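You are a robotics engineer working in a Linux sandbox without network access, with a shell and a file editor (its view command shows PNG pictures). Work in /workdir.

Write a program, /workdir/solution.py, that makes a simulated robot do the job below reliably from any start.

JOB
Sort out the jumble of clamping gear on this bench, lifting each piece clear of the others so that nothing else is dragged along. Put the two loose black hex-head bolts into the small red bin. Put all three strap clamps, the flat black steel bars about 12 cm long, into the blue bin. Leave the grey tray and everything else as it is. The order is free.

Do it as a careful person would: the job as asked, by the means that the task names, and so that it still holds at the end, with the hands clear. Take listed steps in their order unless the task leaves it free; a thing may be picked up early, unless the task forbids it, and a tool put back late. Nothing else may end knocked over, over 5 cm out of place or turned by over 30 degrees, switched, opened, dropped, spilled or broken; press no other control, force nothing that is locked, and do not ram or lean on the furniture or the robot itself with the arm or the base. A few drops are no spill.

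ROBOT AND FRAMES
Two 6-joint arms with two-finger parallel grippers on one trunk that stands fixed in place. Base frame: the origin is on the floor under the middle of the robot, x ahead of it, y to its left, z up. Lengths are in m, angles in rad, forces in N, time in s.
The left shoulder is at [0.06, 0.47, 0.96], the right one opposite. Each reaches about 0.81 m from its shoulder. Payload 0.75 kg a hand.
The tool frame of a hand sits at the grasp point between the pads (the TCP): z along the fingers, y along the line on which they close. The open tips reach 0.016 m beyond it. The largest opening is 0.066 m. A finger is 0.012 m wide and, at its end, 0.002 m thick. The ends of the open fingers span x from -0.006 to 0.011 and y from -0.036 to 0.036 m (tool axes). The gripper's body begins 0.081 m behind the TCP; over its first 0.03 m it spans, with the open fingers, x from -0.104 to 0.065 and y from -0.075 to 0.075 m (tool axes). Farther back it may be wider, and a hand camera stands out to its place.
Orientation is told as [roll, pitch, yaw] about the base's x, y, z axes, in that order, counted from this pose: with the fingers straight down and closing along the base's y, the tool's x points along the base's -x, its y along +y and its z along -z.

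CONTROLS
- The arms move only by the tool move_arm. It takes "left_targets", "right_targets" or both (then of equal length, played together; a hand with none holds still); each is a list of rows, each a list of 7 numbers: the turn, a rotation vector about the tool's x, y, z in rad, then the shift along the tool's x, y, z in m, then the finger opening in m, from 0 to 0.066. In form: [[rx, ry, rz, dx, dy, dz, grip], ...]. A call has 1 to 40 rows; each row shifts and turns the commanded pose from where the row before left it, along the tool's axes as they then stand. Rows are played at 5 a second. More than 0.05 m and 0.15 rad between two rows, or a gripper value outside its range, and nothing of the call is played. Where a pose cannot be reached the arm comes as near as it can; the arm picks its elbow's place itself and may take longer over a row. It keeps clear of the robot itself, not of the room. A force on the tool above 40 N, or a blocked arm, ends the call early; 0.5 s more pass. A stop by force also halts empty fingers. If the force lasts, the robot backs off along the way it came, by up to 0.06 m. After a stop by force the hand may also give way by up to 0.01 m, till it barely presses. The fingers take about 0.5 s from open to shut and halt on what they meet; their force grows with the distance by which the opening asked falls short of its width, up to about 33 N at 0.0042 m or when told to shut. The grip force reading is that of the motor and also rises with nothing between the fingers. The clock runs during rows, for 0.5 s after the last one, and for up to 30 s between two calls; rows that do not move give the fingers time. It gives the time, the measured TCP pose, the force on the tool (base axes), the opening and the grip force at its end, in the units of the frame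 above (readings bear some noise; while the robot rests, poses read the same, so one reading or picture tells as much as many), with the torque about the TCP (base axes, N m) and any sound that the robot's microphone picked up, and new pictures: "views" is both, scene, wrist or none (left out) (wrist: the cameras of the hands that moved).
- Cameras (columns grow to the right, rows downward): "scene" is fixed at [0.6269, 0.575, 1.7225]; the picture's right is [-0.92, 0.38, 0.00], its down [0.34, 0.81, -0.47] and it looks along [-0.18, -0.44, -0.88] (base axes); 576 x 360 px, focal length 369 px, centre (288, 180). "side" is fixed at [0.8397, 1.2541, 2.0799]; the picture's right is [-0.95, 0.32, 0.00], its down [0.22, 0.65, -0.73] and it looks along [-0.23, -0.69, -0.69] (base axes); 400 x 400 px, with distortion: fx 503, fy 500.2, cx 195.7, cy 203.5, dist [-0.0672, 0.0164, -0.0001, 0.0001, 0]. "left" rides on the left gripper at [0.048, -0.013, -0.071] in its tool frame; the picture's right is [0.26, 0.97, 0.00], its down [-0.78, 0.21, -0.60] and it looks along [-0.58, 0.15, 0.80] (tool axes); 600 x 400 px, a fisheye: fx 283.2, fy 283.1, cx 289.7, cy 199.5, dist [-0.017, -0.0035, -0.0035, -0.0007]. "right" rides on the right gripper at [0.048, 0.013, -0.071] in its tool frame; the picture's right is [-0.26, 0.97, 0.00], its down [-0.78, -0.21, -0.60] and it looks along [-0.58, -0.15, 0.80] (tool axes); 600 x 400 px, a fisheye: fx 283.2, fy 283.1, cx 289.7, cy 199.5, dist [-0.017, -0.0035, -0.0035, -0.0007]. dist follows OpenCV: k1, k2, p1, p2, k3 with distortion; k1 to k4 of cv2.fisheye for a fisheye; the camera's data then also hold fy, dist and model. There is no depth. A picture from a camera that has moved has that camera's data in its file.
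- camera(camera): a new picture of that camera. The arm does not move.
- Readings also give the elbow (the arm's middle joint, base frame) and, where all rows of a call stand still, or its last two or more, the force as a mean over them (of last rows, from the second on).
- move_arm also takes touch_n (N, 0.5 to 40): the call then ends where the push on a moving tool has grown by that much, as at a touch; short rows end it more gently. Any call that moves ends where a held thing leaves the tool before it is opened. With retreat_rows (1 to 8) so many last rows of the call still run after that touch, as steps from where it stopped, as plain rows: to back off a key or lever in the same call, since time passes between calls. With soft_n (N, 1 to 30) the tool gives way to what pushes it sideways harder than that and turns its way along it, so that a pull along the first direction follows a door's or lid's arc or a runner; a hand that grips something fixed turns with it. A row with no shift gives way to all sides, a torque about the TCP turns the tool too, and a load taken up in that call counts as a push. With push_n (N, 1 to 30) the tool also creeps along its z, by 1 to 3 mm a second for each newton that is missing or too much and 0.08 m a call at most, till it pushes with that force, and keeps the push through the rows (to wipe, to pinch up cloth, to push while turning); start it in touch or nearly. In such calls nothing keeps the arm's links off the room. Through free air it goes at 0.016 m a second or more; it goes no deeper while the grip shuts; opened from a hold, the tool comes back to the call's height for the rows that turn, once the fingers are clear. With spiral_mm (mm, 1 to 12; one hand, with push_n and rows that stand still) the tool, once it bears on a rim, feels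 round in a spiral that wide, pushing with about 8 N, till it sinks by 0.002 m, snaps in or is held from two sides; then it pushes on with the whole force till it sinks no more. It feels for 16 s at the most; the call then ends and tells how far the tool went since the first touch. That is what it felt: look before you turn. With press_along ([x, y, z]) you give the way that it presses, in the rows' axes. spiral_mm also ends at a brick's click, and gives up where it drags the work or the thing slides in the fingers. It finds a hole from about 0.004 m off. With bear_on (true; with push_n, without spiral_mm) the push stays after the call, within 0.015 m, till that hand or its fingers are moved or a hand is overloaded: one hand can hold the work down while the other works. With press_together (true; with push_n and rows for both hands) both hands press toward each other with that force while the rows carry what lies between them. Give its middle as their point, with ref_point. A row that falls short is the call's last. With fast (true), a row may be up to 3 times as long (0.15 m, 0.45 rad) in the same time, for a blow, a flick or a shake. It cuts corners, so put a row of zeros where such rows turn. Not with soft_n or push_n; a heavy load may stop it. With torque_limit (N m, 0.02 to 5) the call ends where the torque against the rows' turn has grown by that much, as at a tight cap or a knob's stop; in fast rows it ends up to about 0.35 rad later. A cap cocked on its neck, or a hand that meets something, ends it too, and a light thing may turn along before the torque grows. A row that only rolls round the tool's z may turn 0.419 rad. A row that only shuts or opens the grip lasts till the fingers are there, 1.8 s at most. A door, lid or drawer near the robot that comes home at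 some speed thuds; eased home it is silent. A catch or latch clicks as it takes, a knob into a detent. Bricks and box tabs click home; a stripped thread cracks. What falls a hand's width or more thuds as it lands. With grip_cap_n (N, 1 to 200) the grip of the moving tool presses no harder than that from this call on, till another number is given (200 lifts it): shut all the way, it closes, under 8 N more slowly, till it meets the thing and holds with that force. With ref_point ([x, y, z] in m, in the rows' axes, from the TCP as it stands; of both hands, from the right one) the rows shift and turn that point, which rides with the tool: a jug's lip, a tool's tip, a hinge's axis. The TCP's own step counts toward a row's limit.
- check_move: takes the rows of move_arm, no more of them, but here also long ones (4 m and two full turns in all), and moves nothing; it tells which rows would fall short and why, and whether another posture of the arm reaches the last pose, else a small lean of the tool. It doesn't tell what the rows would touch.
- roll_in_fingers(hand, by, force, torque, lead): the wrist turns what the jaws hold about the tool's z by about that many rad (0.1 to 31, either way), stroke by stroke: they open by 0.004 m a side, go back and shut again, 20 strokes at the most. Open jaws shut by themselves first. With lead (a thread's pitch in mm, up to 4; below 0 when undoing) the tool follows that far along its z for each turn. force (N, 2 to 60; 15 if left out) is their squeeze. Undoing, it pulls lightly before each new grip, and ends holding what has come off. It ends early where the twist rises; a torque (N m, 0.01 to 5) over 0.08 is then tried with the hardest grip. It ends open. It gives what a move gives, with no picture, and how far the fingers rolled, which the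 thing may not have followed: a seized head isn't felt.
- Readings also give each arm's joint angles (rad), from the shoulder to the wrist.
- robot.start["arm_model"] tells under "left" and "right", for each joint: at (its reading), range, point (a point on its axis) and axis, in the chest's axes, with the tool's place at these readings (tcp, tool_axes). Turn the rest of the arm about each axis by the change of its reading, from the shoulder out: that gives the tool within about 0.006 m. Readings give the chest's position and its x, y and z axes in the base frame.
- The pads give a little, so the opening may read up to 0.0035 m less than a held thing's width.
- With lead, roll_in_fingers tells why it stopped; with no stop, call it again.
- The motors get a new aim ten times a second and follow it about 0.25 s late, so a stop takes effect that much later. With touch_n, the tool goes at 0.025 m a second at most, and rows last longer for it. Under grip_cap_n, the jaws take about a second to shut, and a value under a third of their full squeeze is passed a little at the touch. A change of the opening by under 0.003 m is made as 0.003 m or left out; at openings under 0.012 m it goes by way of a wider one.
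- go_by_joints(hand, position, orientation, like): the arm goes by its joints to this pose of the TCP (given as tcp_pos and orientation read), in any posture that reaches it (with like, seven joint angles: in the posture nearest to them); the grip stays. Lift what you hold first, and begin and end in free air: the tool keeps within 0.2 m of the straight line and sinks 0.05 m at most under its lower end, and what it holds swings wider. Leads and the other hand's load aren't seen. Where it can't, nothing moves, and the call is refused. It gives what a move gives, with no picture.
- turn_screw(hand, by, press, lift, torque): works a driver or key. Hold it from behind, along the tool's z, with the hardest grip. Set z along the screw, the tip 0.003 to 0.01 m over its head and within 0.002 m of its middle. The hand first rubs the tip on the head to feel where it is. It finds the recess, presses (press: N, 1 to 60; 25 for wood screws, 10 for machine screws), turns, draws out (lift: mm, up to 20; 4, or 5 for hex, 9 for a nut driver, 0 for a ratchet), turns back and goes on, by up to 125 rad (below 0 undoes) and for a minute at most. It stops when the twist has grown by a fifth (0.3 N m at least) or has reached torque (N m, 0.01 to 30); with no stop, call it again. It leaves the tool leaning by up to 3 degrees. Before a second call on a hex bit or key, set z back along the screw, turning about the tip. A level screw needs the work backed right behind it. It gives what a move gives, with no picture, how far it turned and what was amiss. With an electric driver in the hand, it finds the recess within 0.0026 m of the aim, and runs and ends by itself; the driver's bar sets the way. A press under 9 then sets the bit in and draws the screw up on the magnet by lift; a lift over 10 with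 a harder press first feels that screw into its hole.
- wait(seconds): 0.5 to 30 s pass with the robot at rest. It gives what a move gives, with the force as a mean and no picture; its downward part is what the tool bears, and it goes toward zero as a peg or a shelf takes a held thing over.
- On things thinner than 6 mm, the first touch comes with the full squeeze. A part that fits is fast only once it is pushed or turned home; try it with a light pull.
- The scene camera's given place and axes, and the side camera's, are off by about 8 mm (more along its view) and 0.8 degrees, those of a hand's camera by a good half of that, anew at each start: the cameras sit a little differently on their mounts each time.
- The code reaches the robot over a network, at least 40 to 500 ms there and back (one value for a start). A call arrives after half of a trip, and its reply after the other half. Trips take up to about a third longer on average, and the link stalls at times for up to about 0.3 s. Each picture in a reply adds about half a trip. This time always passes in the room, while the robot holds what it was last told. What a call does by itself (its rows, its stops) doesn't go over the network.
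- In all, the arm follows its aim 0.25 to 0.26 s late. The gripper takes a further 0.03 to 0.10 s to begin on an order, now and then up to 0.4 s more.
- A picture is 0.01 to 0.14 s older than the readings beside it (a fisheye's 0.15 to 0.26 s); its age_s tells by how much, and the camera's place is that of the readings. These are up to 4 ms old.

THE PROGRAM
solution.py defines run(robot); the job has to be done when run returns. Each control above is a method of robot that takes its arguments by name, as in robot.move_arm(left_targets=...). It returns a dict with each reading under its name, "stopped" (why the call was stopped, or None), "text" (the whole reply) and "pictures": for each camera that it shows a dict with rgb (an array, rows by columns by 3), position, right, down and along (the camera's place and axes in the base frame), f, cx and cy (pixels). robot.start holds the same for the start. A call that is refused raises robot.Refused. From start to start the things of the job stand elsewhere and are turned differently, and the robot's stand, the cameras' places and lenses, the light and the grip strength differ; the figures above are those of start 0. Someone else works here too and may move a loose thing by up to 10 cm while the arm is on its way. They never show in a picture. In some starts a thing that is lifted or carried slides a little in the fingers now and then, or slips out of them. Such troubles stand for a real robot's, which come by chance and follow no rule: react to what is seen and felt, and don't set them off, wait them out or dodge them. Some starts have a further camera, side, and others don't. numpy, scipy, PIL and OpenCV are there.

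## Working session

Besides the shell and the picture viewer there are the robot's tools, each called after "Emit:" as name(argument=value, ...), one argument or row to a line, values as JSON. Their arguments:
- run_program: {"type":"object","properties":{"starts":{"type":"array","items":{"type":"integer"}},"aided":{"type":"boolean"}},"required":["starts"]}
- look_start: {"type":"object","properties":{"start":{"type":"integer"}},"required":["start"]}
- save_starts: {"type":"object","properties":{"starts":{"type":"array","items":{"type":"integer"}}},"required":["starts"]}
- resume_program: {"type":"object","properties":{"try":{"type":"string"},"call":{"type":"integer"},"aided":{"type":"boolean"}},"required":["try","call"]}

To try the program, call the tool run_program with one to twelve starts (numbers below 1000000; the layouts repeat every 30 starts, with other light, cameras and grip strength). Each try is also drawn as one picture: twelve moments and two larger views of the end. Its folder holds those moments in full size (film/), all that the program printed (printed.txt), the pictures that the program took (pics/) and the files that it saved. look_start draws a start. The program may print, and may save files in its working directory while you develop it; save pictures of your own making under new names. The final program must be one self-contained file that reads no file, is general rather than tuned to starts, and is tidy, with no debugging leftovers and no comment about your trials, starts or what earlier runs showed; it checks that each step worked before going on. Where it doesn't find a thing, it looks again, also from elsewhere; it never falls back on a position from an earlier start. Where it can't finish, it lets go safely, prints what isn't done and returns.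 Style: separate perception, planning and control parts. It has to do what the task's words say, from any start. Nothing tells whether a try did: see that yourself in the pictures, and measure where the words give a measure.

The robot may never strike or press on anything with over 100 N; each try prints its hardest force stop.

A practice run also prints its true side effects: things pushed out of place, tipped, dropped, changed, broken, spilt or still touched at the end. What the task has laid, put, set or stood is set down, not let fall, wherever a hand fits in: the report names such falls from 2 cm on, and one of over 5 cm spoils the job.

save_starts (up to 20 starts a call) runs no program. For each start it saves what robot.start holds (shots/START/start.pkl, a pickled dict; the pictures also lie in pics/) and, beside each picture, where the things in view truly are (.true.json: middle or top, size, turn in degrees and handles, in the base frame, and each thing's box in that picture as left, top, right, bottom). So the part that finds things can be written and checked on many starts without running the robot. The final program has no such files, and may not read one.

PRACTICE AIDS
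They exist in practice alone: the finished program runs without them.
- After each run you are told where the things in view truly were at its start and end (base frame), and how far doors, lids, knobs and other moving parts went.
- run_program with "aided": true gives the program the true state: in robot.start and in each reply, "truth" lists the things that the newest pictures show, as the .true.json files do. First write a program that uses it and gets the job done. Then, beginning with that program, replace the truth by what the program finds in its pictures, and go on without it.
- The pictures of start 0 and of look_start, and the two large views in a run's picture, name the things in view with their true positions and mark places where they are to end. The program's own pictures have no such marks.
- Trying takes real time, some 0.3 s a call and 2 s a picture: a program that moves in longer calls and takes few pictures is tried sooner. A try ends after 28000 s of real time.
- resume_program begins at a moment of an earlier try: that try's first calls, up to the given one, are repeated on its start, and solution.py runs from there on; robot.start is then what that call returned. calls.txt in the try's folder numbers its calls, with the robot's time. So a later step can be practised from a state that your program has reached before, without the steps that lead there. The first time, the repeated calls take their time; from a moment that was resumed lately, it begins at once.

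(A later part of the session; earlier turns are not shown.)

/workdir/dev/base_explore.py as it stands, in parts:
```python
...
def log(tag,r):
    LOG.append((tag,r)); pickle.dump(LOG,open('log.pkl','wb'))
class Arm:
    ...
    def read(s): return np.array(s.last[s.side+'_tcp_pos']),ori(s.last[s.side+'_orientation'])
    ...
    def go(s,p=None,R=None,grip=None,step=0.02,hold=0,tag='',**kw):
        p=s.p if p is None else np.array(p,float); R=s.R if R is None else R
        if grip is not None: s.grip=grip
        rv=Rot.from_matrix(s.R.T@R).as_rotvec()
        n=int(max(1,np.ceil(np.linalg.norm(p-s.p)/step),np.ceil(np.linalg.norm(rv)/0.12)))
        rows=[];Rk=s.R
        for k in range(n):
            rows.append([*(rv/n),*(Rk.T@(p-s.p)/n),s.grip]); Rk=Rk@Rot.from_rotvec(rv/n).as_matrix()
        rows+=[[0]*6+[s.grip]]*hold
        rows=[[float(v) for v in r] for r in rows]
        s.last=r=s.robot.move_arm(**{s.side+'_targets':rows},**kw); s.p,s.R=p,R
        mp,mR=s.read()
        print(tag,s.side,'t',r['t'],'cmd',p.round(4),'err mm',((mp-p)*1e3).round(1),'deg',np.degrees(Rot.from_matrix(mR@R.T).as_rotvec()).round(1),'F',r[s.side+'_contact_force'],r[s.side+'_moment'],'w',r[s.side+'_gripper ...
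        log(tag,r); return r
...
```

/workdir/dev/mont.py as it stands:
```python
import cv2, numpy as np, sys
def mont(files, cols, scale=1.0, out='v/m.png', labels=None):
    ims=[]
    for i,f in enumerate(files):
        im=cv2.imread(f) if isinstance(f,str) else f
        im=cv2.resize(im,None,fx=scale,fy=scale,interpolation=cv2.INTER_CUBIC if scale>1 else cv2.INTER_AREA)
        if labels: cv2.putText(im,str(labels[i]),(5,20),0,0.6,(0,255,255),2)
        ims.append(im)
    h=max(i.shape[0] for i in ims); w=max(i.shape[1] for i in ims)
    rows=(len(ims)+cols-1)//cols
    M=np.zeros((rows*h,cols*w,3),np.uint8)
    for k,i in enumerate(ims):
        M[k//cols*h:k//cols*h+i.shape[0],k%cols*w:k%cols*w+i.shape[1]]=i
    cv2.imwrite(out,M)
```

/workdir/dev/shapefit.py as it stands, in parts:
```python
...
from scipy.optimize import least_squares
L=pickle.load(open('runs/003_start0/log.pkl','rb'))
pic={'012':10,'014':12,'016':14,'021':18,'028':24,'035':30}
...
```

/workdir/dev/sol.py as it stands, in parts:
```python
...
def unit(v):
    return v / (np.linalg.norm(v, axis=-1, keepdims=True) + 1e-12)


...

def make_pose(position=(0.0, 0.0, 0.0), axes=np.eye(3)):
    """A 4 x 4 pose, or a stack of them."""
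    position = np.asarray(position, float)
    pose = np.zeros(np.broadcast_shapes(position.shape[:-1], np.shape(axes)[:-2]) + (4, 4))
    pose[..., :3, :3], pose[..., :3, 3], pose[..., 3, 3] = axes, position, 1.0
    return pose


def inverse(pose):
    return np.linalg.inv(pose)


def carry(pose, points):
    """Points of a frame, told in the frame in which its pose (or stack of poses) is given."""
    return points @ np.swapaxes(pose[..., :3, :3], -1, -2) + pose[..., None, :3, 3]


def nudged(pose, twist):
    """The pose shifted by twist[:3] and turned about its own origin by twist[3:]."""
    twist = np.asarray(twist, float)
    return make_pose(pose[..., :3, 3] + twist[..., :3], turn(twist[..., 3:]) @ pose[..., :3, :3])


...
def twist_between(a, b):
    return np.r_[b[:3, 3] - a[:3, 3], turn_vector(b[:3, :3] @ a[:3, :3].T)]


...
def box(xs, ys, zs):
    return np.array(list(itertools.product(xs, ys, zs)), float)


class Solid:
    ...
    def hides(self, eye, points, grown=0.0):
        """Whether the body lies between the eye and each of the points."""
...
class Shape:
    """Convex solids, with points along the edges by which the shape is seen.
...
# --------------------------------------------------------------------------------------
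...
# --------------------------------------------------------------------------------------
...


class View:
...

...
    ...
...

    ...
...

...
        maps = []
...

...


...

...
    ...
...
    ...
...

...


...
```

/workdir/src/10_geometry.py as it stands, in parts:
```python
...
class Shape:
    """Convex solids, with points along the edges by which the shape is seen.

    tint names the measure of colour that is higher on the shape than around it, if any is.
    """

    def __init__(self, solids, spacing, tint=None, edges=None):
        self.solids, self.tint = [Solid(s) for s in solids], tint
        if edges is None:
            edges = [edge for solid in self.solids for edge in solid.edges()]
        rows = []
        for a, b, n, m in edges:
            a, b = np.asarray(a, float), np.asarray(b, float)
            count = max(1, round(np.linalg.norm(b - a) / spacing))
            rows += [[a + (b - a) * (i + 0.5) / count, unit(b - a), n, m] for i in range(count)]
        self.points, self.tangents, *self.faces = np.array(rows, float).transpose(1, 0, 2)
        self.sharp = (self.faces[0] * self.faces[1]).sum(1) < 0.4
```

View /workdir/v/a.png

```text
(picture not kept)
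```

```bash
cd /workdir
cat > dev/build.sh <<'E'
#!/bin/bash
# build.sh OUT [extra files]
cd /workdir; out=$1; shift
python3 - "$out" "$@" <<'P'
import sys,glob
parts=[open(f).read().strip('\n') for f in sorted(glob.glob('src/*.py'))+sys.argv[2:]]
open(sys.argv[1],'w').write('\n\n\n'.join(parts)+'\n')
P
E
chmod +x dev/build.sh
cat > src/30_view.py <<'E'
# --------------------------------------------------------------------------------------
# Perception: pictures and edges
# --------------------------------------------------------------------------------------

TINTS = {"dark": [-1, 0, 0], "light": [1, 0, 0], "blue": [0, 1.4, 0], "red": [0, 0, 1.4]}
DIRECTIONS = 12
FISHEYE_RADIUS = 298


def sample(image, pixels):
    """The image's values at an array of (column, row) places."""
    flat = np.clip(pixels.reshape(-1, 2), -1e4, 1e4).astype(np.float32)
    padded = np.concatenate([flat, np.zeros((1024 - len(flat) % 1024, 2), np.float32)])
    values = cv2.remap(image, padded.reshape(-1, 1024, 2), None, cv2.INTER_LINEAR,
                       borderMode=cv2.BORDER_REPLICATE)
    values = values.reshape(len(padded), *image.shape[2:])[:len(flat)]
    return values.reshape(pixels.shape[:-1] + image.shape[2:])


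class View:
    """One picture and its lens. Points are given in the camera's frame."""

    def __init__(self, picture):
        self.rgb = np.asarray(picture["rgb"], np.uint8)
        axes = np.array([picture["right"], picture["down"], picture["along"]], float).T
        self.given_pose = make_pose(picture["position"], Rotation.from_matrix(axes).as_matrix())
        self.pose = self.given_pose
        self.focal = np.array([picture["f"], picture.get("fy", picture["f"])])
        self.centre = np.array([picture["cx"], picture["cy"]])
        self.fisheye = picture.get("model") == "fisheye"
        self.dist = np.asarray(picture.get("dist", np.zeros(5)), float)
        rows, columns = self.rgb.shape[:2]
        self.grid = np.dstack(np.meshgrid(np.arange(columns), np.arange(rows)))
        self.lens_area = np.zeros((rows, columns), bool)
        self.lens_area[3:-3, 3:-3] = True
        if self.fisheye:
            self.lens_area &= np.linalg.norm(self.grid - self.centre, axis=2) < FISHEYE_RADIUS
        self.clear = self.lens_area

    def pixels(self, points):
        k = self.dist
        if self.fisheye:
            off_axis = np.hypot(points[..., :1], points[..., 1:2]) + 1e-12
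            angle = np.minimum(np.arctan2(off_axis, points[..., 2:]), 1.4)
            s = angle ** 2
            bent = angle * (1 + s * (k[0] + s * (k[1] + s * (k[2] + s * k[3]))))
            return points[..., :2] * (bent / off_axis) * self.focal + self.centre
        plane = points[..., :2] / np.maximum(points[..., 2:], 1e-3)
        s = np.minimum((plane ** 2).sum(-1, keepdims=True), 1.0)
        return plane * (1 + s * (k[0] + s * (k[1] + s * k[4]))) * self.focal + self.centre

    def cells(self, pixels):
        rows, columns = self.clear.shape
        return (np.clip(pixels[..., 1] + 0.5, 0, rows - 1).astype(int),
                np.clip(pixels[..., 0] + 0.5, 0, columns - 1).astype(int))

    def shows(self, pixels):
        return self.clear[self.cells(pixels)]

    def cover(self, solids, pose, margin=0):
        """The pixels that solids cover, their pose being given in the camera's frame."""
        mask = np.zeros(self.clear.shape, np.uint8)
        steps = np.linspace(0, 1, 8, endpoint=False)[:, None]
        for solid in solids:
            faces = carry(pose, solid.corners)[solid.hull.simplices][:, :, None]
            rims = self.pixels(faces + (np.roll(faces, -1, 1) - faces) * steps)
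            for rim in np.clip(rims, -3000, 3000).round().astype(np.int32):
                cv2.fillPoly(mask, [rim.reshape(-1, 2)], 1)
        disc = cv2.getStructuringElement(cv2.MORPH_ELLIPSE, (2 * margin + 1,) * 2)
        return cv2.dilate(mask, disc) > 0

    @cached_property
    def layers(self):
        """Brightness, blueness and redness as logarithms, so that contrast ignores exposure."""
        r, g, b = cv2.split(cv2.GaussianBlur(self.rgb.astype(np.float32), (0, 0), 0.7) + 12)
        colour = np.dstack([np.log(2 * b / (r + g)), np.log(2 * r / (g + b))]) * 0.7
        return np.dstack([np.log((r + g + b) / 3), cv2.GaussianBlur(colour, (0, 0), 0.7)])

    @cached_property
    def edge_distances(self):
        """For each direction, how many pixels it is to an edge whose normal lies that way."""
        smooth = cv2.GaussianBlur(self.layers, (0, 0), 0.9 if self.fisheye else 0.4)
        dx, dy = (cv2.Sobel(smooth, cv2.CV_32F, i, 1 - i) / 8 for i in (1, 0))
        strongest = (dx ** 2 + dy ** 2).argmax(2)[..., None]
        dx, dy = (np.take_along_axis(d, strongest, 2)[..., 0] for d in (dx, dy))
        edges = cv2.Canny((dx * 1e4).astype(np.int16), (dy * 1e4).astype(np.int16),
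                          130, 300, L2gradient=True) > 0
        way = np.arctan2(dy, dx) / np.pi * DIRECTIONS
        maps = []
        for k in range(DIRECTIONS):
            off = np.abs((way - k + DIRECTIONS / 2) % DIRECTIONS - DIRECTIONS / 2)
            blank = ~(edges & (off < 1.1) & self.clear)
            maps.append(cv2.distanceTransform(blank.astype(np.uint8), cv2.DIST_L2, 3))
        return np.minimum(maps, 100.0)

    def edge_gaps(self, points, tangents):
        """Pixels from each model edge point to a like edge, and whether the point is in view."""
        pixels = self.pixels(points)
        along = self.pixels(points + 1e-3 * tangents) - pixels
        way = np.round(np.arctan2(along[..., 0], -along[..., 1]) / np.pi * DIRECTIONS)
        cells = self.cells(pixels)
        return self.edge_distances[(way.astype(int) % DIRECTIONS, *cells)], self.clear[cells]


class Outline:
    """The edge points of a shape that a view shows, given what stands in the way."""

    def __init__(self, view, shape, pose, others=()):
        self.view, self.tint = view, shape.tint
        eye = view.pose[:3, 3]
        sight = unit(shape.points - carry(inverse(pose), eye[None]))
        slants = [(face * sight).sum(1) for face in shape.faces]
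        first, second = slants[0] < 0, slants[1] < 0
        border = first != second
        kept = border | (shape.sharp & (np.maximum(*slants) < -0.12))
        points = carry(pose, shape.points)
        kept &= view.shows(view.pixels(carry(inverse(view.pose), points)))
        for (other, at), grown in [((shape, pose), -4e-4)] + [(o, 1e-3) for o in others]:
            index = np.flatnonzero(kept)
            local = carry(inverse(at), np.vstack([eye, points[index]]))
            for solid in other.solids:
                kept[index[solid.hides(local[0], local[1:], grown)]] = False
        self.points, self.border = points[kept], border[kept]
        self.tangents = shape.tangents[kept] @ pose[:3, :3].T
        outward = (shape.faces[0] + shape.faces[1])[kept] @ pose[:3, :3].T
        across = unit(np.cross(self.tangents, self.points - eye))
        self.across = across * np.where((across * outward).sum(1, keepdims=True) < 0, -1, 1)

    def match(self, reach):
        """Pairs each point with an edge of the picture some `reach` pixels from it at most."""
        view = self.view
        to_camera = inverse(view.pose)
        here, ahead, beside = (view.pixels(carry(to_camera, self.points + 1e-4 * step))
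                               for step in (0.0, self.tangents, self.across))
        along = unit(ahead - here)
        normal = along[:, ::-1] * [1, -1]
        scale = ((beside - here) * normal).sum(1) / 1e-4
        normal *= np.sign(scale)[:, None]
        self.pixels, self.normal, self.scale = here, normal, np.abs(scale) + 1e-9

        steps = np.arange(-int(2.5 * reach) - 3, int(2.5 * reach) + 4)
        places = (here[:, None, None] + normal[:, None, None] * steps[:, None, None]
                  + along[:, None, None] * np.array([-1.5, 0, 1.5])[:, None])
        profile = sample(view.layers, places).mean(2)
        fall = (profile[:, :-2] - profile[:, 2:]) / 2
        strength = np.linalg.norm(fall, axis=2)
        left, mid, right = strength[:, :-2], strength[:, 1:-1], strength[:, 2:]
        peak = (mid >= left) & (mid > right) & (mid > 0.014)
        quality = peak * mid / (mid + 0.04)
        if self.tint:
            expected = fall[:, 1:-1] @ TINTS[self.tint] > 0.25 * mid
            quality *= np.where(expected | ~self.border[:, None], 1.0, 0.3)
        offsets = steps[2:-2] + peak * 0.5 * (right - left) / np.maximum(2 * mid - left - right, 1e-9)
        best = np.arange(len(here)), (quality * np.exp(-0.5 * (offsets / reach) ** 2)).argmax(1)
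        self.offsets, self.quality = offsets[best], quality[best]
        self.weights = (self.quality / (1 + (self.offsets / reach) ** 2) ** 2
                        / ((0.8 * reach / self.scale) ** 2 + 0.001 ** 2))
        return self

    def equations(self, origin):
        """How each point crosses its edge as the shape is nudged about origin."""
        return np.hstack([self.across, np.cross(self.points - origin, self.across)])

    def hits(self):
        """For each point, from 0 to 1, how well the picture bears it out."""
        near = np.exp(-0.5 * (self.offsets / (0.9 + 4e-4 * self.scale)) ** 2)
        return near * np.minimum(self.quality / 0.45, 1.0)


def fit_pose(view, shape, pose, spread, others=(), reaches=(5, 3, 2, 1.5, 1.5)):
    """Pulls one shape onto the picture's edges; spread is its doubt in the six ways to move."""
    start = pose
    stiffness = np.diag(np.asarray(spread, float) ** -2)
    for reach in reaches:
        outline = Outline(view, shape, pose, others).match(reach)
        rows = outline.equations(pose[:3, 3])
        weighted = rows.T * outline.weights
        pull = weighted @ (outline.offsets / outline.scale) - stiffness @ twist_between(start, pose)
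        pose = nudged(pose, np.linalg.solve(weighted @ rows + stiffness, pull))
    return pose, Outline(view, shape, pose, others).match(reaches[-1])
E
dev/build.sh dev/sol.py
cat > dev/fingerfit.py <<'E'
import sys; sys.path.insert(0,'dev')
from mont import *; from truth import *; from sol import *
from scipy.optimize import least_squares
import scipy.sparse as sp
RL=np.array([[0.2561, -0.7756, -0.5769], [0.9666, 0.2056, 0.1527], [0, -0.5968, 0.8024]])
def nominal(side):
    R=Rotation.from_matrix(RL).as_matrix(); p=np.array([.0481,-.0128,-.0703])
    if side=='right': R=np.diag([1,-1,1])@R@np.diag([-1,1,1]); p=p*[1,-1,1]
    return make_pose(p,R)
N=['A','B','K','W','U','V','Ko','Ao','Bb']
X0=np.array([[0.0051, 0.0004, 0.0167],[-0.0044, 0.0001, 0.015],[0.0166, 0.0059, -0.039],[-0.0002, 0.0019, -0.0045],[0.0091, 0.0051, -0.0448],[-0.0194, 0.0064, -0.0565],[0.0176, 0.0228, -0.0382],[.0051,.0024,.0167],[-.024,.006,-.05]])
E=[('A','B',1),('B','Bb',1),('Ao','Ko',1),('A','K',0),('W','U',0),('W','V',0)]
OUT={('A','B'):(0,0,1),('B','Bb'):(-1,0,.3),('Ao','Ko'):(0,1,.4)}
def ends(X,w):
    return [(sg,e,*[X[N.index(n)]*[1,sg,1]+[0,sg*w/2,0] for n in e[:2]]) for sg in (-1,1) for e in E]
def shape(X,w):
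    ed=[]
    for sg,e,a,b in ends(X,w):
        front=(1,0,0) if e[0]=='Ao' else (0,-sg,-.1)
        ed.append((a,b,front,np.array(OUT[e[:2]])*[1,sg,1] if e[2] else front))
    return Shape([],0.003,'dark',ed)
def calib(v,side,S):
    nom=nominal(side); v.pose=nom; o=Outline(v,S,np.eye(4)); P=o.points[o.border][::2]; Tn=o.tangents[o.border][::2]
    g=np.arange(-.009,.0091,.0015); D=box(g,g,g); inv=inverse(nom)
    gap,vis=v.edge_gaps(carry(inv,P[None]+D[:,None]),Tn@inv[:3,:3].T)
    sc=(np.exp(-.5*(gap/3.5)**2)*vis).sum(1)/len(P)-0.01*((D/.003)**2).sum(1)
    best=max((fit_pose(v,S,make_pose(D[i]),[.003]*3+[.006]*3,reaches=(4,3,2,1.5)) for i in np.argsort(-sc)[:4]),key=lambda r:r[1].hits().sum())
    return inverse(best[0])@nom,best[1]
data=[]
for s in range(30):
    d=start(s)
    for side in ('left','right'): data.append([side,[(View(d['pictures'][side]),d[side+'_gripper_width'])]])
L=pickle.load(open('runs/003_start0/log.pkl','rb'))
data[0][1]+=[(View(L[i][1]['pictures']['left']),w) for i,w in ((41,.0659),(43,.0451),(45,.02))]
X=X0.copy()
for it in range(3):
    M=[];rows=[];H=[]
    for k,(side,vs) in enumerate(data):
        m,o=calib(vs[0][0],side,shape(X,vs[0][1])); M.append(m); H.append(o.hits()[o.border].mean()); del vs[0][0].__dict__['edge_distances']
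        for v,w in vs:
            v.pose=m; o=Outline(v,shape(X,w),np.eye(4)).match(4 if it==0 else 2); en=ends(X,w)
            for P,px,n,off,q in zip(o.points,o.pixels,o.normal,o.offsets,o.quality):
                if q<.2: continue
                j=np.argmin([np.linalg.norm(np.cross(unit(b-a),P-a)) for _,_,a,b in en]); sg,e,a,b=en[j]
                rows.append([k,w,sg,N.index(e[0]),N.index(e[1]),np.linalg.norm(P-a)/np.linalg.norm(b-a),*(px+n*off),*n])
    r=np.array(rows); K=r[:,0].astype(int); NOM=np.array([nominal(d[0]) for d in data])
    def res(x):
        Y=x[:27].reshape(-1,3); tw=x[27:].reshape(-1,6); inv=inverse(nudged(NOM,tw))
        P=Y[r[:,3].astype(int)]*(1-r[:,5:6])+Y[r[:,4].astype(int)]*r[:,5:6]; P[:,1]=(P[:,1]+r[:,1]/2)*r[:,2]
        e=((v.pixels(carry(inv[K],P[:,None])[:,0])-r[:,6:8])*r[:,8:]).sum(1)
        e=e/np.sqrt(1+(e/1.0)**2)**.8
        return np.r_[e,(tw/([.0027]*3+[.005]*3)).ravel()*.6,(Y-X0).ravel()/.001]
    x0=np.r_[X.ravel(),np.ravel([twist_between(n,m) for n,m in zip(NOM,M)])]
    s=least_squares(res,x0,max_nfev=8,x_scale=1e-3); X=s.x[:27].reshape(-1,3); tw=s.x[27:].reshape(-1,6)
    print(np.sort(H).round(2)[[0,1,2,3,5,10,30,50]],np.median(np.abs(s.fun[:len(r)])),tw.mean(0).round(4),tw.std(0).round(4),np.abs(tw).max(0).round(4)); print(dict(zip(N,X.round(4).tolist())))
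print(tw[:2].round(4))
ims=[]
for k in np.argsort(H)[[0,1,2,3,20,40]]:
    v,w=data[k][1][0]; v.pose=nudged(NOM[k],tw[k]); o=Outline(v,shape(X,w),np.eye(4)).match(2); im=v.rgb[...,::-1].copy()
    for p,h in zip(o.pixels,o.hits()): cv2.circle(im,tuple(p.round().astype(int)),1,(0,255,0) if h>.5 else (0,0,255),-1)
    ims.append(im)
mont(ims,3,1,'v/a.png')
E
time python3 dev/fingerfit.py
```

```text
[0.54 0.69 0.71 0.71 0.72 0.78 0.83 0.86] 0.1435224213464178 [-0.0015  0.0012  0.     -0.0001 -0.0005  0.0013] [0.0036 0.003  0.0042 0.0034 0.0052 0.0052] [0.0081 0.0096 0.0093 0.0085 0.0127 0.0193]
{'A': [0.0053, 0.0002, 0.0159], 'B': [-0.002, -0.0001, 0.0155], 'K': [0.0166, 0.0059, -0.039], 'W': [-0.0002, 0.0019, -0.0045], 'U': [0.0091, 0.0051, -0.0448], 'V': [-0.0194, 0.0064, -0.0565], 'Ko': [0.0189, 0.0247, -0.0389], 'Ao': [0.0071, 0.0017, 0.0174], 'Bb': [-0.0254, 0.0065, -0.0498]}
[0.78 0.78 0.8  0.81 0.82 0.84 0.9  0.93] 0.13235399535519182 [-0.0014  0.0009 -0.0003 -0.0003 -0.0005  0.0005] [0.0036 0.0033 0.004  0.0035 0.0055 0.0042] [0.0099 0.0096 0.0093 0.0089 0.0146 0.0087]
{'A': [0.0052, 0.0001, 0.0159], 'B': [-0.002, -0.0002, 0.0154], 'K': [0.0166, 0.0059, -0.039], 'W': [-0.0002, 0.0019, -0.0045], 'U': [0.0091, 0.0051, -0.0448], 'V': [-0.0194, 0.0064, -0.0565], 'Ko': [0.0185, 0.0243, -0.0376], 'Ao': [0.0072, 0.0018, 0.0171], 'Bb': [-0.0254, 0.0064, -0.0497]}
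[0.77 0.78 0.78 0.8  0.83 0.85 0.9  0.93] 0.12494279647852713 [-0.0014  0.0009 -0.0003 -0.0002 -0.0005  0.0005] [0.0036 0.0033 0.0041 0.0035 0.0055 0.0041] [0.0099 0.0097 0.0094 0.0087 0.0149 0.0089]
{'A': [0.0052, 0.0001, 0.0159], 'B': [-0.002, -0.0002, 0.0154], 'K': [0.0166, 0.0059, -0.039], 'W': [-0.0002, 0.0019, -0.0045], 'U': [0.0091, 0.0051, -0.0448], 'V': [-0.0194, 0.0064, -0.0565], 'Ko': [0.0186, 0.0245, -0.0379], 'Ao': [0.0072, 0.0019, 0.0172], 'Bb': [-0.0254, 0.0064, -0.0497]}
[[-0.0016 -0.0002  0.002  -0.0047  0.0034 -0.0038]
 [-0.0031 -0.0007  0.0094 -0.0039  0.0009  0.0014]]
real	0m46.947s
user	0m52.016s
sys	0m1.767s
```

View /workdir/v/a.png

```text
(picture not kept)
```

```bash
cd /workdir; python3 - <<'E'
s=open('src/10_geometry.py').read()
s=s.replace("""        self.sharp = (self.faces[0] * self.faces[1]).sum(1) < 0.4
""","""        likeness = (self.faces[0] * self.faces[1]).sum(1)
        self.sharp = (likeness < 0.4) | (likeness > 0.9999)
""").replace("""    tint names the measure""","""    An edge with the same normal for both faces is a line drawn on that face.
    tint names the measure""")
open('src/10_geometry.py','w').write(s)
s=open('dev/fingerfit.py').read()
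s=s.replace("g=np.arange(-.009,.0091,.0015)","g=np.arange(-.014,.0141,.00175)").replace("0.01*((D/.003)**2)","0.004*((D/.004)**2)").replace("[.0027]*3","[.0037]*3")
s=s.replace("X=X0.copy()\n","X0=np.array([[0.0052, 0.0001, 0.0159],[-0.002, -0.0002, 0.0154],[0.0166, 0.0059, -0.039],[0.001, 0.0019, -0.0045],[0.0101, 0.0051, -0.0448],[-0.0184, 0.0064, -0.0565],[0.0186, 0.0245, -0.0379],[0.0072, 0.0019, 0.0172],[-0.0254, 0.0064, -0.0497]])+[.001,0,0]\nX=X0.copy()\n")
open('dev/fingerfit.py','w').write(s)
E
dev/build.sh dev/sol.py; python3 dev/fingerfit.py | tail -4
```

```text
[0.78 0.78 0.79 0.8  0.81 0.85 0.9  0.94] 0.18854042870157262 [-0.0008  0.0008 -0.0007 -0.0007 -0.0002 -0.    ] [0.0037 0.0032 0.0045 0.0036 0.0057 0.0048] [0.0113 0.0099 0.0123 0.009  0.0148 0.015 ]
{'A': [0.0083, 0.0001, 0.0157], 'B': [-0.0012, -0.0003, 0.0148], 'K': [0.0184, 0.0061, -0.0386], 'W': [0.002, 0.0017, -0.0022], 'U': [0.0106, 0.0061, -0.0455], 'V': [-0.0172, 0.0069, -0.0563], 'Ko': [0.019, 0.0248, -0.038], 'Ao': [0.0078, 0.0016, 0.0171], 'Bb': [-0.0245, 0.0062, -0.0499]}
[[-0.001  -0.0001  0.002  -0.0051  0.0022 -0.0036]
 [-0.0026 -0.0009  0.0091 -0.0052  0.001  -0.0001]]
```

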